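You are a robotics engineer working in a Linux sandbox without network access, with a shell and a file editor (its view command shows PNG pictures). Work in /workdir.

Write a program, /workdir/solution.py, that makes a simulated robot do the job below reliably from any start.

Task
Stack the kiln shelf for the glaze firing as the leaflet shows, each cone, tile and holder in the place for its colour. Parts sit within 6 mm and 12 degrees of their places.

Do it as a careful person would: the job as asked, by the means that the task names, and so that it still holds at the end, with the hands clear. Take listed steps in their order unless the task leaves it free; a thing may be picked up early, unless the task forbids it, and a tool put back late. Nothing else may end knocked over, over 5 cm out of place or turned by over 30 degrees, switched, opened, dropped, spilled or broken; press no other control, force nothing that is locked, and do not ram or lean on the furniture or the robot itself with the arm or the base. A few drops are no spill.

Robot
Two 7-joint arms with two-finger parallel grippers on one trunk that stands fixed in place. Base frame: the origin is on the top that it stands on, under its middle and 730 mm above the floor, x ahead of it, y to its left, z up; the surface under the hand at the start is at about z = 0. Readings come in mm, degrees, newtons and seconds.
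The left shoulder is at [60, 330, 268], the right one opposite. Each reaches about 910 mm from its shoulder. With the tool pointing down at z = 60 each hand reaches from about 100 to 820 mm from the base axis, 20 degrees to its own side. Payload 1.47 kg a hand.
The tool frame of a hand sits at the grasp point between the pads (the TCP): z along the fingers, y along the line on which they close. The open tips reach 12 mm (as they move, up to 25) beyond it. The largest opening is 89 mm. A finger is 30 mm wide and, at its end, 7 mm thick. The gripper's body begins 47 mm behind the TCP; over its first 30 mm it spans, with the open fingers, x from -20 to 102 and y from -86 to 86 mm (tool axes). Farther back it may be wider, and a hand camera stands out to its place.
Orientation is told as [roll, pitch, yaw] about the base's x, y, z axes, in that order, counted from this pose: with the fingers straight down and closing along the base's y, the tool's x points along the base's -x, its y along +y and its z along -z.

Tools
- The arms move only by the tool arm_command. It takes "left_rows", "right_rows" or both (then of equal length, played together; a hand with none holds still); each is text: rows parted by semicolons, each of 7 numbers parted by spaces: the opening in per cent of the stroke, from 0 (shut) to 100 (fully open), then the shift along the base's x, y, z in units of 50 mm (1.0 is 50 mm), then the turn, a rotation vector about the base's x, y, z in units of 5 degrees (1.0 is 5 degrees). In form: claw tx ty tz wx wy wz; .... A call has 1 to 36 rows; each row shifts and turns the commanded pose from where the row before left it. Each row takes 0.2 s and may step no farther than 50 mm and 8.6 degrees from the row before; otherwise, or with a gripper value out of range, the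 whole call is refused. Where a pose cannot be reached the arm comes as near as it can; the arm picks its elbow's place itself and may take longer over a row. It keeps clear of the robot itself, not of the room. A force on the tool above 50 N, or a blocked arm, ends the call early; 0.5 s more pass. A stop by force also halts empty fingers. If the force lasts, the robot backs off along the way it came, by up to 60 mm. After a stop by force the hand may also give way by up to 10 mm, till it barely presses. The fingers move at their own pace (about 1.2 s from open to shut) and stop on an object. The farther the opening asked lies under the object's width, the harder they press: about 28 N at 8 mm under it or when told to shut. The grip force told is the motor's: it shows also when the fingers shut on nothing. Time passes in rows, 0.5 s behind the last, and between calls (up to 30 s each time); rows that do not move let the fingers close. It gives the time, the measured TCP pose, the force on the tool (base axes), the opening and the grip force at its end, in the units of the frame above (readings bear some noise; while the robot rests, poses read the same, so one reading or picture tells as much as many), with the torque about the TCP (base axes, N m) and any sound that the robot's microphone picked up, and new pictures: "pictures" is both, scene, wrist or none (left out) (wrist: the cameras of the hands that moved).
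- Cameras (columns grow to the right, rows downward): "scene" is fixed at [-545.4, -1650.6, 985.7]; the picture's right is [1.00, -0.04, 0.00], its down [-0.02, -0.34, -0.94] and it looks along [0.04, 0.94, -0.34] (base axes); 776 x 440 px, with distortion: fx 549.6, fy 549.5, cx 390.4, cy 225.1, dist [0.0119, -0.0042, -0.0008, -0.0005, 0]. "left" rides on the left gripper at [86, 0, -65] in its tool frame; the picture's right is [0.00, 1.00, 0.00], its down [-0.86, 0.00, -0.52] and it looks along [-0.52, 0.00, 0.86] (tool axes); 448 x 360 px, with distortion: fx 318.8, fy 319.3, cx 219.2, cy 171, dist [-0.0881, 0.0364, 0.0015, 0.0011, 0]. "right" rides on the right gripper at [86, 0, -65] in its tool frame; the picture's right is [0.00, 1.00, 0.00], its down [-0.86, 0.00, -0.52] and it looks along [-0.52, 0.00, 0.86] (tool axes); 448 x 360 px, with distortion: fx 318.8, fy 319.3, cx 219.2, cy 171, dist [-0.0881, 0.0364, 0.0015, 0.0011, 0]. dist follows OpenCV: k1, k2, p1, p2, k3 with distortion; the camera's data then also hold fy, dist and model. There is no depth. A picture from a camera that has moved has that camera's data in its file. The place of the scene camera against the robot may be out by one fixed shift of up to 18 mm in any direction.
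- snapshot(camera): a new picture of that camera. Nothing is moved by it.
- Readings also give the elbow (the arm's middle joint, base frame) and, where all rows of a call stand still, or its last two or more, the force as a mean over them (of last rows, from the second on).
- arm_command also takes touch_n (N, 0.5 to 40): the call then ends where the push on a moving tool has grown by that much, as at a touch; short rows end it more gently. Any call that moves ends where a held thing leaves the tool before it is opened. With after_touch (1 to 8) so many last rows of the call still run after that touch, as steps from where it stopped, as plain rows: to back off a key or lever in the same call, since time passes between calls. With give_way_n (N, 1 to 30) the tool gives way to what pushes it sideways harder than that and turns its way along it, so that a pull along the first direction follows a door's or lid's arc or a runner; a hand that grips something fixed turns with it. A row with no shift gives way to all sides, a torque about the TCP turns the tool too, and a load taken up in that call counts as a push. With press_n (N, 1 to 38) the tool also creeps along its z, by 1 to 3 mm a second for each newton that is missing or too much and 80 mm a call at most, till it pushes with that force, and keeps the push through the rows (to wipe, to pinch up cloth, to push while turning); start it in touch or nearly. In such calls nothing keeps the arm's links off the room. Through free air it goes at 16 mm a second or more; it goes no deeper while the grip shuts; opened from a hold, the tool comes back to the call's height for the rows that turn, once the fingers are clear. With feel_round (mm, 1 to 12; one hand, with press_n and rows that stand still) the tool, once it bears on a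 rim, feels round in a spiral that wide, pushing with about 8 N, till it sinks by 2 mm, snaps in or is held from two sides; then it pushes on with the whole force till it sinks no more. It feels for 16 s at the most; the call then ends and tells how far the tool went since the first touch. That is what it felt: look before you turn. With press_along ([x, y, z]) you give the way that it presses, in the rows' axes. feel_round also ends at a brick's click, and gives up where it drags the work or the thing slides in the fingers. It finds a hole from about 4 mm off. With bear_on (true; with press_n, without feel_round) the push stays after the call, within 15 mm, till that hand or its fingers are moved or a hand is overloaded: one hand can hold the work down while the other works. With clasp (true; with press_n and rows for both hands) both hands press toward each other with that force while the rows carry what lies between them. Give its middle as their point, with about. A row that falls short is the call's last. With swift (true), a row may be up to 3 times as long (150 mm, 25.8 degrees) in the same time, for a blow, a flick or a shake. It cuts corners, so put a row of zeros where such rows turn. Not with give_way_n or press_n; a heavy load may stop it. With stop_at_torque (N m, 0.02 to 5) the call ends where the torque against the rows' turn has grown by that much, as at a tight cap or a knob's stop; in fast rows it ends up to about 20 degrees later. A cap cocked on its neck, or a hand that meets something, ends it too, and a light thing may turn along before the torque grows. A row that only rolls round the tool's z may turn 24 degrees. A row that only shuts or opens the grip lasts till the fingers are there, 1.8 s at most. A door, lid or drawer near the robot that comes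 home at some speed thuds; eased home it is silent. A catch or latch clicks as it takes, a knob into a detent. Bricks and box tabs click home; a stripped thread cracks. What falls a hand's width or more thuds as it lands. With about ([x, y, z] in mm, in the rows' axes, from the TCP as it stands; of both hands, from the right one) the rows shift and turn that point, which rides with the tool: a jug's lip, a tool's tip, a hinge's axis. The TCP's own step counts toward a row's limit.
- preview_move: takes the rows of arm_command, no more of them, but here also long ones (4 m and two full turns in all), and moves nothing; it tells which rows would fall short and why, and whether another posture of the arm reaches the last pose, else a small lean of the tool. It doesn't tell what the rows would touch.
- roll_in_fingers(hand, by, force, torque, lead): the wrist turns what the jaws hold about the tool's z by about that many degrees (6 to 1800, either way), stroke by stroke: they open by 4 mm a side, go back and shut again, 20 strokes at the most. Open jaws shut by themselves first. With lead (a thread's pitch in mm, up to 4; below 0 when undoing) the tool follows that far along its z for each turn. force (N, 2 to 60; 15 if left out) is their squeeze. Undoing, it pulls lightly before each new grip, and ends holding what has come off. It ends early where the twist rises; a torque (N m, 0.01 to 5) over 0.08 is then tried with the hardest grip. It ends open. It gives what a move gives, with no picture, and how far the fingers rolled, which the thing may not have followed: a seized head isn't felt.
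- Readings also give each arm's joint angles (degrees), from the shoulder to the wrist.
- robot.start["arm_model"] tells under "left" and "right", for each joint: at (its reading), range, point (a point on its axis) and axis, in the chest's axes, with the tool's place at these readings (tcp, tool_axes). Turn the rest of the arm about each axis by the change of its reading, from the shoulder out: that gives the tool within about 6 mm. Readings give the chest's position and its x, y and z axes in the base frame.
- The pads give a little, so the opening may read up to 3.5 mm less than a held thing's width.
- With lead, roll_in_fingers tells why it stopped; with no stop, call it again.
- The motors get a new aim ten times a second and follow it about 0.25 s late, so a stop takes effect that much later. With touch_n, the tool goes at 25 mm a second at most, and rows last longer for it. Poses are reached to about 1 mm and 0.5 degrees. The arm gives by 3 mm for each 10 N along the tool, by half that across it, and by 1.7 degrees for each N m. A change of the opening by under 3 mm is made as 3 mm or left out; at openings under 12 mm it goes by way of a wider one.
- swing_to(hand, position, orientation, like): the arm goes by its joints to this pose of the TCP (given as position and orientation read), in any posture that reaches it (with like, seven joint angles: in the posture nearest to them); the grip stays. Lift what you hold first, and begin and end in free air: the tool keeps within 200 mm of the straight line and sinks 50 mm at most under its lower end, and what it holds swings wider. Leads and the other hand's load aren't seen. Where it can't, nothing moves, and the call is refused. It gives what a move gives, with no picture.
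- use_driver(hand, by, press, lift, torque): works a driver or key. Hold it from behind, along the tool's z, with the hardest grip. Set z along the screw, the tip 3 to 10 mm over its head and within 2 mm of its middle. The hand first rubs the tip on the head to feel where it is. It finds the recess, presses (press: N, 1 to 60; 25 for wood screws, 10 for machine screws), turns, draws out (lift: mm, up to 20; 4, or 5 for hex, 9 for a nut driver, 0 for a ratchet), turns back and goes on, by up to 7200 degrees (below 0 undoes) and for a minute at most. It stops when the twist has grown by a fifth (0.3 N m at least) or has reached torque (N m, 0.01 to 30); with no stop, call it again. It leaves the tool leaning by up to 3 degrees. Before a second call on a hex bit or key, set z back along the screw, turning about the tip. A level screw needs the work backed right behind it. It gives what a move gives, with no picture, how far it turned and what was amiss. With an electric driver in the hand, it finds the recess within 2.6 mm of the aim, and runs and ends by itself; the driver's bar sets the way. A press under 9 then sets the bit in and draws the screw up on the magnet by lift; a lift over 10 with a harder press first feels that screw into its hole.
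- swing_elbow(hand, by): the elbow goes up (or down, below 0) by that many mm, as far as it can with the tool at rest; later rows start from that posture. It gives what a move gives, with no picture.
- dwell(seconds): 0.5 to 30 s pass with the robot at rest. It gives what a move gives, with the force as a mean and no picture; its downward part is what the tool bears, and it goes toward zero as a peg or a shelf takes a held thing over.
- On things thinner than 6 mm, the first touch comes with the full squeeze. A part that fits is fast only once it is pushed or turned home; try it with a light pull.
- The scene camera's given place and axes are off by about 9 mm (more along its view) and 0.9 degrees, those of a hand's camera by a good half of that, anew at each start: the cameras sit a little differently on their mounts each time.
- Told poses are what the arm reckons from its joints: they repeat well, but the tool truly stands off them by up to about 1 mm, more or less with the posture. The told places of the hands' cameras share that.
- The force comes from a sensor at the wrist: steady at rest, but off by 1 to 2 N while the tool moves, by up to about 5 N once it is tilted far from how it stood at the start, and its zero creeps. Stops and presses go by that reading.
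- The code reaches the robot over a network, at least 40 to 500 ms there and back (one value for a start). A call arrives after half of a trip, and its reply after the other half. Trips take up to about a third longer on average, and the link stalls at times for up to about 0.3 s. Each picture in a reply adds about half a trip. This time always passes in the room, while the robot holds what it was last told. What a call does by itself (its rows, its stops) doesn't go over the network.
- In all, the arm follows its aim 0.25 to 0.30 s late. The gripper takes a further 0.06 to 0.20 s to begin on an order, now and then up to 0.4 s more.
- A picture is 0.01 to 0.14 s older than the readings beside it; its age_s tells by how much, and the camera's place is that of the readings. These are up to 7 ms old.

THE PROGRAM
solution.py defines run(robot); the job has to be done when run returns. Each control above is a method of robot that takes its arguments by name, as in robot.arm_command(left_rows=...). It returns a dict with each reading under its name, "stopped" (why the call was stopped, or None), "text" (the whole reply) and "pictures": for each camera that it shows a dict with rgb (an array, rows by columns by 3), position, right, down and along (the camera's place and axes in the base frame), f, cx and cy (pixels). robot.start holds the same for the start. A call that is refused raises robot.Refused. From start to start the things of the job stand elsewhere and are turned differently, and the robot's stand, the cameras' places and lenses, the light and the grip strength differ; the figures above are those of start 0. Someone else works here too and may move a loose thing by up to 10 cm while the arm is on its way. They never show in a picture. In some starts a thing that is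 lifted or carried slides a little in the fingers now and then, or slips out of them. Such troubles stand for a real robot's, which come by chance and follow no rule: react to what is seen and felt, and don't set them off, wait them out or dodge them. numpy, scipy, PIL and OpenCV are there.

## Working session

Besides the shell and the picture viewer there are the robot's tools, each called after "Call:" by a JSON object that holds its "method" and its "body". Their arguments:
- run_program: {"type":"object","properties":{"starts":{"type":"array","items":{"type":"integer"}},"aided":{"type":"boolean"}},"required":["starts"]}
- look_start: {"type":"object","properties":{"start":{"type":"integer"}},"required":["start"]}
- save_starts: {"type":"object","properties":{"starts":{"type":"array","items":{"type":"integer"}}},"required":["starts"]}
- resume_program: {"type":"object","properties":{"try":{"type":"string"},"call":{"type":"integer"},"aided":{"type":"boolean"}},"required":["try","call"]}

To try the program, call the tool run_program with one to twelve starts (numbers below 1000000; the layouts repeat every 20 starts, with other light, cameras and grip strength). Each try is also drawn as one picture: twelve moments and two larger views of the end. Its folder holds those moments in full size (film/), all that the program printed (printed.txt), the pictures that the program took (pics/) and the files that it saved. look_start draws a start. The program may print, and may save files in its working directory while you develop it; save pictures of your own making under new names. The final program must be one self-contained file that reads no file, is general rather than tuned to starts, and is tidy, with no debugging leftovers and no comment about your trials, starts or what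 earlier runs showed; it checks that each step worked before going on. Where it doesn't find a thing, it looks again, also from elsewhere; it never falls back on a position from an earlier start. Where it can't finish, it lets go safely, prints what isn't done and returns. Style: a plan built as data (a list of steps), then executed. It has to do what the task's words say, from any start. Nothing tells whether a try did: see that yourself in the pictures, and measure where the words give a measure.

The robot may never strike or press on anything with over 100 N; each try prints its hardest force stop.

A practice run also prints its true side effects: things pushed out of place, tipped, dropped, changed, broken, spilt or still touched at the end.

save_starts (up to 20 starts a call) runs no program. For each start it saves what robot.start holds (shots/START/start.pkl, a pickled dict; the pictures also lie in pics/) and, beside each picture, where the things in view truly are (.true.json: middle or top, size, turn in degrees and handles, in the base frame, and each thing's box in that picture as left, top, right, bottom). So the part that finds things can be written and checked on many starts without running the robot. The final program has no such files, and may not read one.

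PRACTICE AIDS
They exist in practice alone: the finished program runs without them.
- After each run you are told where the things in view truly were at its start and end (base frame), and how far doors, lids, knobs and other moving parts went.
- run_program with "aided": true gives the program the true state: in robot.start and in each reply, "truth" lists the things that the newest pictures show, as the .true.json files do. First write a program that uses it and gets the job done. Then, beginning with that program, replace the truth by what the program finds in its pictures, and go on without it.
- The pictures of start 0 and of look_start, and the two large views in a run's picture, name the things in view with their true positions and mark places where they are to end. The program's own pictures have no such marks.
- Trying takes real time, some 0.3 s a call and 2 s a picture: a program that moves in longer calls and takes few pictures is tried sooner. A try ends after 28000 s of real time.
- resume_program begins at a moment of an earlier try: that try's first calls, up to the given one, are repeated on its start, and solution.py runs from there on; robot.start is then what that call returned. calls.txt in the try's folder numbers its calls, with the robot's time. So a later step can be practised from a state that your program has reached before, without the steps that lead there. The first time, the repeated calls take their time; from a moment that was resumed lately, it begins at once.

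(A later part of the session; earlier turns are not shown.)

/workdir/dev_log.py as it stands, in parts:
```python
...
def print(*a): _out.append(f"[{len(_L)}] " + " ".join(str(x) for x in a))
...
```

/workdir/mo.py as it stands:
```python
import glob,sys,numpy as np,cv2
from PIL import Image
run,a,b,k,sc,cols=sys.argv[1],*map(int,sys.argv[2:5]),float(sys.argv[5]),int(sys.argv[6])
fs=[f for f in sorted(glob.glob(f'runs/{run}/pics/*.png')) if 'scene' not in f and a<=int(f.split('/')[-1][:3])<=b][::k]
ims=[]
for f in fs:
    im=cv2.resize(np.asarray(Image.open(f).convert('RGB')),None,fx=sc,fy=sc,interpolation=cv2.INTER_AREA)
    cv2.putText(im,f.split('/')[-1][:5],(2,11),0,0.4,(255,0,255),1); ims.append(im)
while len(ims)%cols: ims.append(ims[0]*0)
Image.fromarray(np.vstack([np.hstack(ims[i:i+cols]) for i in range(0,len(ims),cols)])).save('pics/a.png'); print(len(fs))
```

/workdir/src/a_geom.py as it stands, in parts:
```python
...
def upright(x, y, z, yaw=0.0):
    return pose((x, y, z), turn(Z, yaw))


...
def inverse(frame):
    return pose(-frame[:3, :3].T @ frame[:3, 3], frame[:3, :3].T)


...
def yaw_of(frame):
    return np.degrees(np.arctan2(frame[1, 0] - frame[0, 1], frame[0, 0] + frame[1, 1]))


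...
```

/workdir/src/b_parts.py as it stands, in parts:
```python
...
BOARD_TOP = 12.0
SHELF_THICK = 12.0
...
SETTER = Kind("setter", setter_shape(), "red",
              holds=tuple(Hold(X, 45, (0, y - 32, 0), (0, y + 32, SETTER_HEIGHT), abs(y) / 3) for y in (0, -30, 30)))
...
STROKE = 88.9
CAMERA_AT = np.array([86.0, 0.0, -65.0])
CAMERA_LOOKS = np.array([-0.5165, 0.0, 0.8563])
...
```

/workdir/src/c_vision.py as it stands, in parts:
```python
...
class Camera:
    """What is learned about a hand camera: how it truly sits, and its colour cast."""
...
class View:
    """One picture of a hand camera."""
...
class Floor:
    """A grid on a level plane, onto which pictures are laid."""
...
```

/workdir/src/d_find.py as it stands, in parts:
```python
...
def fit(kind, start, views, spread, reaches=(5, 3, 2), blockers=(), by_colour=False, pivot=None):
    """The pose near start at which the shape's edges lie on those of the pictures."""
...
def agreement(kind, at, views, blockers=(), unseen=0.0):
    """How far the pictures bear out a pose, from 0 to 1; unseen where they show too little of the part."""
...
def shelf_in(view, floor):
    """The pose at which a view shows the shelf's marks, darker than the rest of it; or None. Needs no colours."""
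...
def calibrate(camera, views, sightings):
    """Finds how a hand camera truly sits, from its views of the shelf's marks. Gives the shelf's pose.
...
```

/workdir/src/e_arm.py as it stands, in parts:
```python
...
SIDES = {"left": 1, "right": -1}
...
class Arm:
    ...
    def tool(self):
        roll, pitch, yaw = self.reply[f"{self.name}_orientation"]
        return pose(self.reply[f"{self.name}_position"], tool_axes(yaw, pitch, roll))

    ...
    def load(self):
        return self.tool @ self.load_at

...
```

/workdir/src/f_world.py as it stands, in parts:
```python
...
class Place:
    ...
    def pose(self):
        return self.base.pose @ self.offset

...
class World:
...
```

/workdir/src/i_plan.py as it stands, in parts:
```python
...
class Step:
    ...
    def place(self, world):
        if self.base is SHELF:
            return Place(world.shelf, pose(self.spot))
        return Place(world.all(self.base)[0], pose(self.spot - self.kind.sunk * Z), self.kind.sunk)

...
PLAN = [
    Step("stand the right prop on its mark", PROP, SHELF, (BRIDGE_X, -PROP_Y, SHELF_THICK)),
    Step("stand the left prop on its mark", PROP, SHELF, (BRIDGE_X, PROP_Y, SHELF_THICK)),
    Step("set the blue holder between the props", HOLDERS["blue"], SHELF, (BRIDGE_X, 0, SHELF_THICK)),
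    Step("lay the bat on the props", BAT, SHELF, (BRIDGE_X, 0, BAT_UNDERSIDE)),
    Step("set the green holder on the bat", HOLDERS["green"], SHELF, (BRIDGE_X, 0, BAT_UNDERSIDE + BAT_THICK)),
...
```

Call:
{"method": "run_program", "body": {"starts": [4000,4001,4002,4003,4004,4005,4006,4007,4008,4009]}}

```text
start 4000: the program ran to its end; ended at 745 s after 240 calls; force stops 0; side effects: none; picture: runs/032_start4000/film.png
truly, at the start (base frame, mm): kiln prop middle [383.0, 340.0, 40.0], turned -96.0 degrees; kiln prop middle [380.0, 214.0, 40.0], turned -108.0 degrees; narrow kiln bat middle [463.0, 240.0, 27.0], turned -90.0 degrees; pink witness cone middle [238.0, -180.0, 45.0], turned -90.0 degrees; yellow witness cone middle [238.0, -240.0, 45.0], turned -90.0 degrees; white witness cone middle [238.0, -120.0, 45.0], turned -90.0 degrees; pale blue glaze tile middle [318.0, -215.0, 42.0], turned -90.0 degrees; unfired blue phone holder middle [418.0, -162.0, 32.0], turned 14.0 degrees; pale green glaze tile middle [318.0, -145.0, 42.0], turned -90.0 degrees; unfired green phone holder middle [504.0, -27.0, 32.0], turned 104.0 degrees; marked kiln shelf middle [353.0, 25.0, 18.0], turned -90.0 degrees; glaze load leaflet middle [628.0, 295.0, 133.0], turned -90.0 degrees; kiln load ware board middle [353.0, 25.0, 11.0], turned -90.0 degrees
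truly, at the end (base frame, mm): kiln prop middle [413.0, 106.0, 52.0], turned 90.0 degrees; kiln prop middle [414.0, -54.0, 52.0], turned -90.0 degrees; narrow kiln bat middle [413.0, 27.0, 84.0], turned 90.0 degrees; test setter middle [298.0, 25.0, 33.0], turned -90.0 degrees; pink witness cone middle [298.0, 93.0, 66.0], turned -90.0 degrees; yellow witness cone middle [298.0, 62.0, 66.0], turned -90.0 degrees; white witness cone middle [298.0, 32.0, 66.0], turned -90.0 degrees; pale blue glaze tile middle [299.0, -5.0, 61.0], turned -90.0 degrees; unfired blue phone holder middle [414.0, 24.0, 44.0], turned -90.0 degrees; pale green glaze tile middle [299.0, -38.0, 61.0], turned -90.0 degrees; unfired green phone holder middle [413.0, 27.0, 109.0], turned -90.0 degrees; stout former middle [428.0, -649.0, 21.0], turned -90.0 degrees; former rest middle [428.0, -670.0, 6.0], turned -90.0 degrees; black tray middle [238.0, -725.0, 15.0], turned -90.0 degrees; glaze load leaflet middle [628.0, 295.0, 133.0], turned -90.0 degrees
The shelf is stacked.

start 4001: the program ran to its end; ended at 820 s after 319 calls; force stops 0; side effects: none; picture: runs/032_start4001/film.png
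truly, at the start (base frame, mm): kiln prop middle [340.0, 168.0, 40.0], turned -64.0 degrees; kiln prop middle [341.0, 307.0, 40.0], turned -106.0 degrees; narrow kiln bat middle [463.0, 240.0, 27.0], turned -90.0 degrees; test setter middle [204.0, 1.0, 21.0], turned -81.0 degrees; pink witness cone middle [238.0, -180.0, 45.0], turned -90.0 degrees; yellow witness cone middle [238.0, -240.0, 45.0], turned -90.0 degrees; white witness cone middle [238.0, -120.0, 45.0], turned -90.0 degrees; pale blue glaze tile middle [318.0, -215.0, 42.0], turned -90.0 degrees; unfired blue phone holder middle [428.0, -136.0, 32.0], turned -90.0 degrees; pale green glaze tile middle [318.0, -145.0, 42.0], turned -90.0 degrees; unfired green phone holder middle [461.0, -231.0, 32.0], turned -77.0 degrees; marked kiln shelf middle [353.0, 25.0, 18.0], turned -90.0 degrees; kiln load ware board middle [353.0, 25.0, 11.0], turned -90.0 degrees; glaze load leaflet middle [628.0, 295.0, 133.0], turned -90.0 degrees
truly, at the end (base frame, mm): kiln prop middle [414.0, -55.0, 52.0], turned -90.0 degrees; kiln prop middle [413.0, 106.0, 52.0], turned 90.0 degrees; narrow kiln bat middle [415.0, 25.0, 84.0], turned 90.0 degrees; test setter middle [298.0, 24.0, 33.0], turned -90.0 degrees; pink witness cone middle [298.0, 91.0, 66.0], turned -90.0 degrees; yellow witness cone middle [297.0, 61.0, 66.0], turned -90.0 degrees; white witness cone middle [297.0, 30.0, 66.0], turned -90.0 degrees; pale blue glaze tile middle [298.0, -6.0, 61.0], turned -89.0 degrees; unfired blue phone holder middle [413.0, 26.0, 44.0], turned -90.0 degrees; pale green glaze tile middle [299.0, -40.0, 61.0], turned -90.0 degrees; unfired green phone holder middle [413.0, 26.0, 109.0], turned -90.0 degrees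; stout former middle [428.0, -649.0, 21.0], turned -90.0 degrees; former rest middle [428.0, -670.0, 6.0], turned -90.0 degrees; black tray middle [238.0, -725.0, 15.0], turned -90.0 degrees; glaze load leaflet middle [628.0, 295.0, 133.0], turned -90.0 degrees
Trouble: the blue holder is not between the fingers
Trouble: the left arm stopped in row 5 (left hand): the held thing left the tool; the commanded pose is now the measured one
The shelf is stacked.

start 4002: the program ran to its end; ended at 681 s after 263 calls; force stops 0; side effects: none; picture: runs/032_start4002/film.png
truly, at the start (base frame, mm): kiln prop middle [378.0, 195.0, 40.0], turned -139.0 degrees; kiln prop middle [386.0, 80.0, 40.0], turned -174.0 degrees; narrow kiln bat middle [463.0, 140.0, 27.0], turned -90.0 degrees; test setter middle [197.0, 132.0, 21.0], turned -76.0 degrees; pink witness cone middle [238.0, -280.0, 45.0], turned -90.0 degrees; yellow witness cone middle [238.0, -340.0, 45.0], turned -90.0 degrees; white witness cone middle [238.0, -220.0, 45.0], turned -90.0 degrees; pale blue glaze tile middle [318.0, -315.0, 42.0], turned -90.0 degrees; unfired blue phone holder middle [492.0, -259.0, 32.0], turned -103.0 degrees; pale green glaze tile middle [318.0, -245.0, 42.0], turned -90.0 degrees; unfired green phone holder middle [526.0, -112.0, 29.0], turned 100.0 degrees; marked kiln shelf middle [353.0, -75.0, 18.0], turned -90.0 degrees; kiln load ware board middle [353.0, -75.0, 11.0], turned -90.0 degrees; glaze load leaflet middle [628.0, 195.0, 133.0], turned -90.0 degrees
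truly, at the end (base frame, mm): kiln prop middle [413.0, 5.0, 52.0], turned -90.0 degrees; kiln prop middle [413.0, -154.0, 52.0], turned -90.0 degrees; narrow kiln bat middle [414.0, -74.0, 84.0], turned -90.0 degrees; test setter middle [298.0, -74.0, 33.0], turned -90.0 degrees; pink witness cone middle [298.0, -6.0, 66.0], turned -90.0 degrees; yellow witness cone middle [298.0, -38.0, 66.0], turned -90.0 degrees; white witness cone middle [298.0, -68.0, 66.0], turned -90.0 degrees; pale blue glaze tile middle [299.0, -104.0, 61.0], turned -90.0 degrees; unfired blue phone holder middle [414.0, -75.0, 44.0], turned -91.0 degrees; pale green glaze tile middle [299.0, -139.0, 61.0], turned -90.0 degrees; unfired green phone holder middle [413.0, -74.0, 109.0], turned -90.0 degrees; stout former middle [428.0, -749.0, 21.0], turned -90.0 degrees
Trouble: the green holder is not between the fingers
The shelf is stacked.

start 4003: the program ran to its end; ended at 738 s after 279 calls; force stops 0; side effects: none; picture: runs/032_start4003/film.png
truly, at the start (base frame, mm): kiln prop middle [302.0, 173.0, 40.0], turned 41.0 degrees; kiln prop middle [290.0, 273.0, 40.0], turned 68.0 degrees; narrow kiln bat middle [413.0, 190.0, 27.0], turned -90.0 degrees; test setter middle [145.0, 188.0, 21.0], turned -134.0 degrees; pink witness cone middle [188.0, -230.0, 45.0], turned -90.0 degrees; yellow witness cone middle [188.0, -290.0, 45.0], turned -90.0 degrees; white witness cone middle [188.0, -170.0, 45.0], turned -90.0 degrees; pale blue glaze tile middle [268.0, -265.0, 42.0], turned -90.0 degrees; unfired blue phone holder middle [378.0, -186.0, 32.0], turned -90.0 degrees; pale green glaze tile middle [268.0, -195.0, 42.0], turned -90.0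 degrees; unfired green phone holder middle [474.0, -86.0, 30.0], turned 95.0 degrees; glaze load leaflet middle [579.0, 217.0, 133.0], turned -90.0 degrees; marked kiln shelf middle [303.0, -25.0, 18.0], turned -90.0 degrees; kiln load ware board middle [303.0, -25.0, 11.0], turned -90.0 degrees
truly, at the end (base frame, mm): kiln prop middle [363.0, -106.0, 52.0], turned 90.0 degrees; kiln prop middle [363.0, 56.0, 52.0], turned -90.0 degrees; narrow kiln bat middle [362.0, -23.0, 84.0], turned 90.0 degrees; test setter middle [248.0, -25.0, 33.0], turned -90.0 degrees; pink witness cone middle [248.0, 42.0, 66.0], turned -90.0 degrees; yellow witness cone middle [248.0, 12.0, 66.0], turned -90.0 degrees; white witness cone middle [247.0, -20.0, 66.0], turned -90.0 degrees; pale blue glaze tile middle [248.0, -55.0, 61.0], turned -90.0 degrees; unfired blue phone holder middle [363.0, -24.0, 44.0], turned -90.0 degrees; pale green glaze tile middle [248.0, -89.0, 61.0], turned -90.0 degrees; unfired green phone holder middle [363.0, -24.0, 109.0], turned -91.0 degrees; stout former middle [378.0, -699.0, 21.0], turned -90.0 degrees; former rest middle [378.0, -720.0, 6.0], turned -90.0 degrees; glaze load leaflet middle [579.0, 217.0, 133.0], turned -90.0 degrees
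The shelf is stacked.

start 4004: the program ran to its end; ended at 660 s after 239 calls; force stops 0; side effects: none; picture: runs/032_start4004/film.png
truly, at the start (base frame, mm): kiln prop middle [347.0, 397.0, 40.0], turned 163.0 degrees; kiln prop middle [361.0, 272.0, 40.0], turned -144.0 degrees; narrow kiln bat middle [463.0, 340.0, 27.0], turned -90.0 degrees; test setter middle [207.0, 234.0, 21.0], turned -88.0 degrees; pink witness cone middle [238.0, -80.0, 45.0], turned -90.0 degrees; yellow witness cone middle [238.0, -140.0, 45.0], turned -90.0 degrees; white witness cone middle [238.0, -20.0, 45.0], turned -90.0 degrees; pale blue glaze tile middle [318.0, -115.0, 42.0], turned -90.0 degrees; unfired blue phone holder middle [428.0, -36.0, 32.0], turned -90.0 degrees; pale green glaze tile middle [318.0, -45.0, 42.0], turned -90.0 degrees; unfired green phone holder middle [395.0, -147.0, 32.0], turned 111.0 degrees; marked kiln shelf middle [353.0, 125.0, 18.0], turned -90.0 degrees; kiln load ware board middle [353.0, 125.0, 11.0], turned -90.0 degrees; glaze load leaflet middle [628.0, 395.0, 133.0], turned -90.0 degrees
truly, at the end (base frame, mm): kiln prop middle [412.0, 205.0, 52.0], turned -90.0 degrees; kiln prop middle [413.0, 46.0, 52.0], turned 90.0 degrees; narrow kiln bat middle [412.0, 124.0, 84.0], turned -90.0 degrees; test setter middle [296.0, 125.0, 33.0], turned -90.0 degrees; pink witness cone middle [297.0, 193.0, 66.0], turned -91.0 degrees; yellow witness cone middle [297.0, 161.0, 66.0], turned -90.0 degrees; white witness cone middle [296.0, 130.0, 66.0], turned -90.0 degrees; pale blue glaze tile middle [297.0, 94.0, 61.0], turned -90.0 degrees; unfired blue phone holder middle [414.0, 126.0, 44.0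], turned -90.0 degrees; pale green glaze tile middle [296.0, 61.0, 61.0], turned 91.0 degrees; unfired green phone holder middle [413.0, 125.0, 109.0], turned -90.0 degrees; stout former middle [428.0, -549.0, 21.0], turned -90.0 degrees; former rest middle [428.0, -570.0, 6.0], turned -90.0 degrees; black tray middle [238.0, -625.0, 15.0], turned -90.0 degrees; glaze load leaflet middle [628.0, 395.0, 133.0], turned -90.0 degrees
The shelf is stacked.

start 4005: the program ran to its end; ended at 960 s after 373 calls; force stops 0; side effects: none; picture: runs/032_start4005/film.png
truly, at the start (base frame, mm): kiln prop middle [306.0, 283.0, 40.0], turned 75.0 degrees; kiln prop middle [331.0, 124.0, 40.0], turned -76.0 degrees; narrow kiln bat middle [413.0, 190.0, 27.0], turned -90.0 degrees; test setter middle [203.0, 193.0, 21.0], turned -90.0 degrees; white witness cone middle [188.0, -170.0, 45.0], turned -90.0 degrees; pale blue glaze tile middle [268.0, -265.0, 42.0], turned -90.0 degrees; unfired blue phone holder middle [378.0, -186.0, 32.0], turned -90.0 degrees; pale green glaze tile middle [268.0, -195.0, 42.0], turned -90.0 degrees; unfired green phone holder middle [414.0, -299.0, 32.0], turned -105.0 degrees; marked kiln shelf middle [303.0, -25.0, 18.0], turned -90.0 degrees; kiln load ware board middle [303.0, -25.0, 11.0], turned -90.0 degrees; glaze load leaflet middle [578.0, 245.0, 133.0], turned -90.0 degrees
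truly, at the end (base frame, mm): kiln prop middle [362.0, -104.0, 52.0], turned -90.0 degrees; narrow kiln bat middle [362.0, -24.0, 84.0], turned 90.0 degrees; test setter middle [248.0, -25.0, 33.0], turned -90.0 degrees; pink witness cone middle [248.0, 43.0, 66.0], turned -90.0 degrees; yellow witness cone middle [248.0, 12.0, 66.0], turned -90.0 degrees; white witness cone middle [248.0, -20.0, 66.0], turned -90.0 degrees; pale blue glaze tile middle [247.0, -55.0, 61.0], turned -90.0 degrees; unfired blue phone holder middle [363.0, -24.0, 44.0], turned -91.0 degrees; pale green glaze tile middle [248.0, -89.0, 61.0], turned -90.0 degrees; unfired green phone holder middle [362.0, -23.0, 109.0], turned -90.0 degrees; stout former middle [378.0, -699.0, 21.0], turned -90.0 degrees; glaze load leaflet middle [578.0, 245.0, 133.0], turned -90.0 degrees; former rest middle [378.0, -720.0, 6.0], turned -90.0 degrees
Trouble: the left arm stopped in row 5 (left hand): the held thing left the tool; the commanded pose is now the measured one
Trouble: the left arm stopped in row 8 (left hand): the held thing left the tool; the commanded pose is now the measured one
The shelf is stacked.

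start 4006: the program ran to its end; ended at 777 s after 278 calls; force stops 0; side effects: none; picture: runs/032_start4006/film.png
truly, at the start (base frame, mm): kiln prop middle [383.0, 301.0, 40.0], turned 171.0 degrees; kiln prop middle [361.0, 191.0, 40.0], turned 30.0 degrees; narrow kiln bat middle [463.0, 240.0, 27.0], turned -90.0 degrees; test setter middle [226.0, 222.0, 21.0], turned 21.0 degrees; pink witness cone middle [238.0, -180.0, 45.0], turned -90.0 degrees; white witness cone middle [238.0, -120.0, 45.0], turned -90.0 degrees; unfired blue phone holder middle [407.0, -122.0, 32.0], turned -179.0 degrees; pale green glaze tile middle [318.0, -145.0, 42.0], turned -90.0 degrees; unfired green phone holder middle [496.0, -308.0, 29.0], turned 172.0 degrees; marked kiln shelf middle [353.0, 25.0, 18.0], turned -90.0 degrees; kiln load ware board middle [353.0, 25.0, 11.0], turned -90.0 degrees; glaze load leaflet middle [628.0, 295.0, 133.0], turned -90.0 degrees
truly, at the end (base frame, mm): kiln prop middle [413.0, 105.0, 52.0], turned 90.0 degrees; kiln prop middle [412.0, -56.0, 52.0], turned -90.0 degrees; narrow kiln bat middle [413.0, 24.0, 84.0], turned 90.0 degrees; test setter middle [298.0, 25.0, 33.0], turned -90.0 degrees; pink witness cone middle [298.0, 93.0, 66.0], turned -90.0 degrees; yellow witness cone middle [298.0, 62.0, 66.0], turned -90.0 degrees; white witness cone middle [297.0, 31.0, 66.0], turned -90.0 degrees; pale blue glaze tile middle [298.0, -5.0, 61.0], turned -90.0 degrees; unfired blue phone holder middle [414.0, 24.0, 44.0], turned -91.0 degrees; pale green glaze tile middle [298.0, -39.0, 61.0], turned -91.0 degrees; unfired green phone holder middle [413.0, 25.0, 109.0], turned -90.0 degrees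; stout former middle [428.0, -649.0, 21.0], turned -90.0 degrees; former rest middle [428.0, -670.0, 6.0], turned -90.0 degrees; black tray middle [238.0, -725.0, 15.0], turned -90.0 degrees; glaze load leaflet middle [628.0, 295.0, 133.0], turned -90.0 degrees
Trouble: the blue holder does not sit in the fingers as it did
The shelf is stacked.

start 4007: the program ran to its end; ended at 695 s after 240 calls; force stops 0; side effects: none; picture: runs/032_start4007/film.png
truly, at the start (base frame, mm): kiln prop middle [373.0, 202.0, 40.0], turned -115.0 degrees; kiln prop middle [331.0, 261.0, 40.0], turned 68.0 degrees; narrow kiln bat middle [463.0, 240.0, 27.0], turned -90.0 degrees; test setter middle [253.0, 243.0, 21.0], turned -90.0 degrees; pink witness cone middle [238.0, -180.0, 45.0], turned -90.0 degrees; yellow witness cone middle [238.0, -240.0, 45.0], turned -90.0 degrees; white witness cone middle [238.0, -120.0, 45.0], turned -90.0 degrees; pale blue glaze tile middle [318.0, -215.0, 42.0], turned -90.0 degrees; unfired blue phone holder middle [428.0, -136.0, 32.0], turned -90.0 degrees; pale green glaze tile middle [318.0, -145.0, 42.0], turned -90.0 degrees; unfired green phone holder middle [509.0, -226.0, 32.0], turned -80.0 degrees; marked kiln shelf middle [353.0, 25.0, 18.0], turned -90.0 degrees; kiln load ware board middle [353.0, 25.0, 11.0], turned -90.0 degrees; glaze load leaflet middle [628.0, 295.0, 133.0], turned -90.0 degrees
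truly, at the end (base frame, mm): kiln prop middle [413.0, -54.0, 52.0], turned -90.0 degrees; kiln prop middle [413.0, 105.0, 52.0], turned 90.0 degrees; narrow kiln bat middle [413.0, 24.0, 84.0], turned 90.0 degrees; test setter middle [296.0, 27.0, 33.0], turned -92.0 degrees; pink witness cone middle [298.0, 94.0, 66.0], turned -89.0 degrees; yellow witness cone middle [297.0, 64.0, 66.0], turned -92.0 degrees; white witness cone middle [296.0, 33.0, 66.0], turned -92.0 degrees; pale blue glaze tile middle [295.0, -3.0, 61.0], turned 88.0 degrees; unfired blue phone holder middle [412.0, 26.0, 44.0], turned -90.0 degrees; pale green glaze tile middle [294.0, -37.0, 61.0], turned -91.0 degrees; unfired green phone holder middle [412.0, 26.0, 109.0], turned -90.0 degrees; stout former middle [428.0, -649.0, 21.0], turned -90.0 degrees; former rest middle [428.0, -670.0, 6.0], turned -90.0 degrees; black tray middle [238.0, -725.0, 15.0], turned -90.0 degrees; glaze load leaflet middle [628.0, 295.0, 133.0], turned -90.0 degrees
The shelf is stacked.

start 4008: the program ran to its end; ended at 872 s after 311 calls; force stops 0; side effects: none; picture: runs/032_start4008/film.png
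truly, at the start (base frame, mm): kiln prop middle [308.0, 120.0, 40.0], turned -90.0 degrees; kiln prop middle [349.0, 186.0, 40.0], turned -26.0 degrees; narrow kiln bat middle [413.0, 190.0, 27.0], turned -90.0 degrees; test setter middle [169.0, 136.0, 21.0], turned -5.0 degrees; pink witness cone middle [188.0, -230.0, 45.0], turned -90.0 degrees; yellow witness cone middle [188.0, -290.0, 45.0], turned -90.0 degrees; white witness cone middle [188.0, -170.0, 45.0], turned -90.0 degrees; pale blue glaze tile middle [268.0, -265.0, 42.0], turned -90.0 degrees; unfired blue phone holder middle [378.0, -186.0, 32.0], turned -90.0 degrees; pale green glaze tile middle [268.0, -195.0, 42.0], turned -90.0 degrees; unfired green phone holder middle [474.0, -165.0, 30.0], turned 80.0 degrees; marked kiln shelf middle [303.0, -25.0, 18.0], turned -90.0 degrees; glaze load leaflet middle [578.0, 245.0, 133.0], turned -90.0 degrees; kiln load ware board middle [303.0, -25.0, 11.0], turned -90.0 degrees
truly, at the end (base frame, mm): kiln prop middle [363.0, -104.0, 52.0], turned -90.0 degrees; kiln prop middle [364.0, 54.0, 52.0], turned -90.0 degrees; narrow kiln bat middle [363.0, -24.0, 84.0], turned 91.0 degrees; test setter middle [252.0, -24.0, 33.0], turned -91.0 degrees; pink witness cone middle [252.0, 44.0, 66.0], turned -90.0 degrees; yellow witness cone middle [252.0, 13.0, 66.0], turned -91.0 degrees; white witness cone middle [252.0, -17.0, 66.0], turned -91.0 degrees; pale blue glaze tile middle [252.0, -54.0, 61.0], turned -91.0 degrees; unfired blue phone holder middle [363.0, -23.0, 44.0], turned -90.0 degrees; pale green glaze tile middle [251.0, -88.0, 61.0], turned -91.0 degrees; unfired green phone holder middle [363.0, -23.0, 109.0], turned -89.0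 degrees; stout former middle [378.0, -699.0, 21.0], turned -90.0 degrees; glaze load leaflet middle [578.0, 245.0, 133.0], turned -90.0 degrees; former rest middle [378.0, -720.0, 6.0], turned -90.0 degrees
The shelf is stacked.

start 4009: the program ran to its end; ended at 709 s after 237 calls; force stops 0; side effects: none; picture: runs/032_start4009/film.png
truly, at the start (base frame, mm): kiln prop middle [358.0, 170.0, 40.0], turned -90.0 degrees; kiln prop middle [370.0, 305.0, 40.0], turned -126.0 degrees; narrow kiln bat middle [463.0, 240.0, 27.0], turned -90.0 degrees; test setter middle [196.0, 195.0, 21.0], turned -154.0 degrees; pink witness cone middle [238.0, -180.0, 45.0], turned -90.0 degrees; white witness cone middle [238.0, -120.0, 45.0], turned -90.0 degrees; pale blue glaze tile middle [318.0, -215.0, 42.0], turned -90.0 degrees; unfired blue phone holder middle [430.0, -128.0, 32.0], turned -84.0 degrees; pale green glaze tile middle [318.0, -145.0, 42.0], turned -90.0 degrees; unfired green phone holder middle [378.0, -304.0, 31.0], turned 145.0 degrees; glaze load leaflet middle [629.0, 259.0, 133.0], turned -89.0 degrees; marked kiln shelf middle [353.0, 25.0, 18.0], turned -90.0 degrees; kiln load ware board middle [353.0, 25.0, 11.0], turned -90.0 degrees
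truly, at the end (base frame, mm): kiln prop middle [412.0, -54.0, 52.0], turned 90.0 degrees; kiln prop middle [412.0, 106.0, 52.0], turned -90.0 degrees; narrow kiln bat middle [412.0, 27.0, 84.0], turned 90.0 degrees; test setter middle [298.0, 24.0, 33.0], turned -90.0 degrees; pink witness cone middle [298.0, 92.0, 66.0], turned -90.0 degrees; yellow witness cone middle [298.0, 61.0, 66.0], turned -90.0 degrees; white witness cone middle [298.0, 30.0, 66.0], turned -91.0 degrees; pale blue glaze tile middle [298.0, -5.0, 61.0], turned -90.0 degrees; unfired blue phone holder middle [414.0, 26.0, 44.0], turned -90.0 degrees; pale green glaze tile middle [299.0, -40.0, 61.0], turned -90.0 degrees; unfired green phone holder middle [413.0, 27.0, 109.0], turned -89.0 degrees; stout former middle [428.0, -649.0, 21.0], turned -90.0 degrees; former rest middle [428.0, -670.0, 6.0], turned -90.0 degrees; black tray middle [238.0, -725.0, 15.0], turned -90.0 degrees; glaze load leaflet middle [629.0, 259.0, 133.0], turned -89.0 degrees
The shelf is stacked.
```

```bash
cd /workdir && cat > t_track.py <<'E'
from rl import *
import json
run=sys.argv[1]
mount=pose(CAMERA_AT,np.column_stack([Y,np.cross(CAMERA_LOOKS,Y),CAMERA_LOOKS]))
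cams={h:Camera() for h in SIDES}
files=[f for f in sorted(glob.glob(f'runs/{run}/pics/*.png')) if '/000_' not in f]
def V(f):
    h=f.split('_')[-1][:-4]
    p=json.load(open(f[:-4]+'.json')); p['rgb']=np.asarray(Image.open(f).convert('RGB'))
    fr=pose(p['position'],np.column_stack([p['right'],p['down'],p['along']]))
    v=View(p,cams[h],fr@inverse(mount),STROKE); v.i=int(f.split('/')[-1][:3]); return v
rough=shelf_in(V(files[0]),Floor((100,-450),(650,450),3.0)); middle=np.r_[rough[:2,3],BOARD_TOP+SHELF_THICK]
shelves=[]
for h,fs in (('left',files[1:8]),('right',files[8:15])):
    own=[V(f) for f in fs]
    s=[(v,shelf_in(v,Floor(middle-140,middle+140,2.5))) for v in own[:4]]
    shelves.append(calibrate(cams[h],own,[x for x in s if x[1] is not None]))
x,y=np.mean([s[:2,3] for s in shelves],axis=0)
w=World(upright(x,y,BOARD_TOP,np.mean([yaw_of(s) for s in shelves])),[])
goal=PLAN[5].place(w).pose; at=goal
print(goal[:3,3])
for f in files[15:]:
    v=V(f)
    m=fit(SETTER,at,[v],(3,3,.01,.01,.01,2),(6,4,2,2)); s=agreement(SETTER,m,[v])
    if s>0.5:
        at=m; print(v.i,f[-9:-4],'z%.0f'%v.tool[2,3],round(s,2),(m-goal)[:2,3].round(1),round(yaw_of(m),1))
E
python t_track.py 032_start4008 | awk '{printf "%s | ", $0} NR%3==0{print ""}'; echo; python t_track.py 032_start4007 | awk '{printf "%s | ", $0} NR%3==0{print ""}'
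```

```text
[247.56 -24.01  24.  ] | 160 right z50 0.78 [ 0.3 -0.5] 0.3 | 164 right z179 0.94 [ 0.1 -0. ] 0.3 | 
165 right z179 0.79 [0.3 0.2] 0.3 | 207 right z99 0.97 [-0.1  0.3] 0.4 | 208 right z99 0.73 [ 0.2 -0. ] 0.3 | 
210 right z99 0.51 [0.1 0.3] 0.3 | 215 right z212 0.87 [0.1 0.4] 0.3 | 216 right z211 0.79 [0.3 0.2] 0.3 | 
220 _left z135 0.65 [-1.7  0.4] 1.0 | 228 _left z106 0.76 [0.2 1.5] 0.3 | 230 _left z143 0.73 [-0.2  1.4] 0.4 | 
231 _left z102 0.73 [-0.   1.4] 0.3 | 232 _left z85 0.71 [0.  1.1] 0.3 | 233 _left z72 0.61 [-0.2  1.6] 0.3 | 
236 _left z209 0.8 [-0.2  0.9] 0.3 | 237 _left z209 0.77 [0.2 0.8] 0.3 | 241 _left z134 0.78 [0.1 1.5] 0.3 | 
248 _left z68 0.84 [0.3 1.9] 0.2 | 249 _left z86 0.74 [-0.2  1.5] 0.2 | 251 _left z100 0.58 [-0.1  1.6] 0.4 | 
252 _left z83 0.6 [-0.3  1.6] 0.3 | 253 _left z78 0.62 [-0.1  1.6] 0.3 | 254 _left z78 0.61 [-0.1  1.5] 0.3 | 
255 _left z70 0.63 [-0.5  2.2] 0.3 | 258 _left z209 0.78 [-0.2  1.8] 0.2 | 259 _left z210 0.69 [-0.2  1.4] 0.1 | 
271 right z119 0.97 [-0.8  0.7] 0.2 | 272 right z120 0.7 [-1.   0.6] 0.2 | 273 right z103 0.58 [-0.6  0.7] 0.0 | 
274 right z98 0.62 [-0.5  0.6] 0.4 | 279 right z207 0.72 [0.5 0.6] 0.4 | 280 right z206 0.67 [0.3 1.1] 0.5 | 
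284 right z159 0.83 [0.7 0.8] 0.3 | 289 right z94 0.91 [-0.2  1.2] 0.6 | 291 right z105 0.77 [0.2 0.6] 0.3 | 
292 right z124 0.63 [0.2 0.8] 0.4 | 294 right z108 0.6 [0.2 0.6] 0.4 | 295 right z103 0.59 [0.4 0.9] 0.5 | 
296 right z103 0.56 [0.3 0.9] 0.5 | 297 right z92 0.58 [1.8 1.1] 0.1 | 300 right z207 0.63 [1.9 0.6] -0.1 | 
305 right z240 0.51 [1.9 0.9] -0.0 | 309 right z240 0.6 [1.7 1. ] -0.1 | 314 _left z184 0.55 [2.  2.5] -0.0 | 
317 _left z99 0.55 [2.2 2.6] 0.0 | 342 _left z98 0.53 [4.2 2.4] -0.4 | 345 _left z205 0.56 [4.2 2. ] -0.4 | 
347 _left z204 0.54 [4.1 2.2] -0.6 | 351 right z236 0.53 [4.  0.8] -0.6 | 355 right z236 0.5 [3.7 0.8] -0.5 | 
357 right z236 0.62 [4.2 0.8] -0.6 | 
[297.04  24.57  24.  ] | 163 right z54 0.96 [-0.5 -0.1] -0.1 | 166 right z177 0.91 [-0.3  0.2] -0.3 | 
167 right z177 0.8 [-0.1  0.3] -0.3 | 182 _left z101 0.58 [-0.7  0.6] -0.2 | 183 _left z101 0.67 [-0.6  0.8] -0.1 | 
184 _left z85 0.65 [-0.9  0.7] -0.1 | 185 _left z72 0.66 [-0.9  0.7] -0.1 | 189 _left z209 0.87 [-1.   0.4] -0.1 | 
190 _left z209 0.76 [-1.   0.4] -0.1 | 202 right z108 0.85 [-0.1  0.3] -0.2 | 203 right z144 0.63 [-0.   0.2] -0.3 | 
213 right z210 0.83 [-1.9  1. ] -1.8 | 214 right z211 0.79 [-1.9  1. ] -1.9 | 218 right z133 0.89 [-1.6  1.1] -1.6 | 
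223 right z68 0.9 [-1.5  1. ] -1.7 | 227 right z86 0.7 [-1.6  1.1] -1.7 | 233 right z211 0.79 [-1.8  1.1] -1.8 | 
235 right z211 0.75 [-1.8  0.8] -1.9 | 238 right z158 0.86 [-1.3  1.2] -1.9 | 248 right z103 0.85 [-1.6  1.2] -1.8 | 
249 right z121 0.68 [-1.9  1.1] -1.7 | 250 right z122 0.64 [-1.6  1.2] -1.7 | 251 right z107 0.64 [-1.6  1. ] -1.7 | 
252 right z91 0.61 [-1.6  1.1] -1.6 | 255 right z206 0.6 [-2.   1.1] -1.6 | 256 right z206 0.69 [-1.8  1.1] -1.7 | 
259 right z158 0.77 [-1.9  1.2] -1.7 | 263 right z73 0.83 [-2.6  1.3] -0.9 | 265 right z93 0.85 [-2.3  1.1] -1.3 | 
267 right z105 0.73 [-1.9  1.1] -1.7 | 268 right z123 0.64 [-1.7  1.2] -1.7 | 269 right z107 0.59 [-1.6  1.2] -1.7 | 
270 right z92 0.59 [-1.6  1.2] -1.8 | 273 right z205 0.61 [-1.8  0.8] -1.7 | 274 right z205 0.52 [-1.6  0.9] -1.8 | 
278 _left z235 0.56 [-2.3  1.5] -1.8 | 280 _left z235 0.51 [-3.1  1.4] -1.6 | 284 _left z235 0.52 [-2.6  1.6] -1.7 | 
```

View /workdir/runs/032_start4008/film.png

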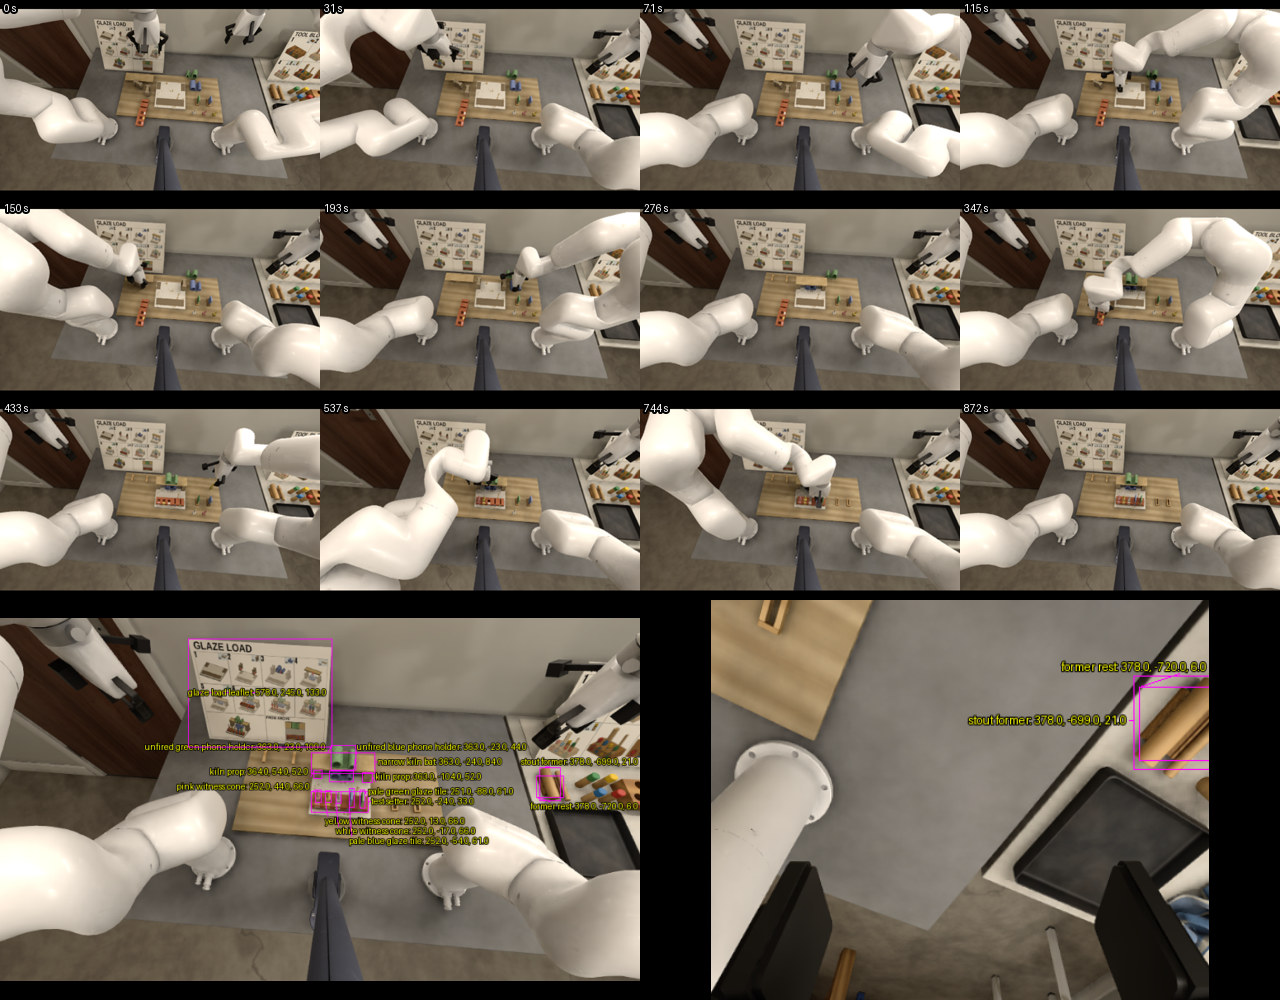

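```bash
cd /workdir && python mo.py 032_start4008 284 347 1 0.75 6; sed -n '245,305p' runs/032_start4008/calls.txt | tr '\n' ';' | cut -c1-1500
```

```text
40
245 659.0 s arm_command;246 660.8 s arm_command;247 661.1 s preview_move;248 664.7 s arm_command;249 668.6 s arm_command;250 670.9 s arm_command;251 672.9 s arm_command;252 674.2 s arm_command;253 692.5 s arm_command;254 694.3 s arm_command;255 695.5 s arm_command;256 697.5 s arm_command;257 701.4 s arm_command;258 705.5 s arm_command;259 705.7 s preview_move;260 710.1 s arm_command;261 710.4 s preview_move;262 714.0 s arm_command;263 714.4 s preview_move;264 720.1 s arm_command;265 720.5 s preview_move;266 724.1 s arm_command;267 729.3 s arm_command;268 729.7 s preview_move;269 734.9 s arm_command;270 737.0 s arm_command;271 738.0 s arm_command;272 742.0 s arm_command;273 743.7 s arm_command;274 745.5 s arm_command;275 745.8 s preview_move;276 747.8 s arm_command;277 750.1 s arm_command;278 752.2 s arm_command;279 753.7 s arm_command;280 771.1 s arm_command;281 772.5 s arm_command;282 774.1 s arm_command;283 776.2 s arm_command;284 777.6 s arm_command;285 795.1 s arm_command;286 796.5 s arm_command;287 798.0 s arm_command;288 800.3 s arm_command;289 801.6 s arm_command;290 819.1 s arm_command;291 820.5 s arm_command;292 822.2 s arm_command;293 824.4 s arm_command;294 825.9 s arm_command;295 832.3 s arm_command;296 833.8 s arm_command;297 835.2 s arm_command;298 837.2 s arm_command;299 841.1 s arm_command;300 845.9 s arm_command;301 847.3 s swing_to;302 847.6 s preview_move;303 852.0 s arm_command;304 852.3 s preview_move;305 855.9 s arm_command;
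```

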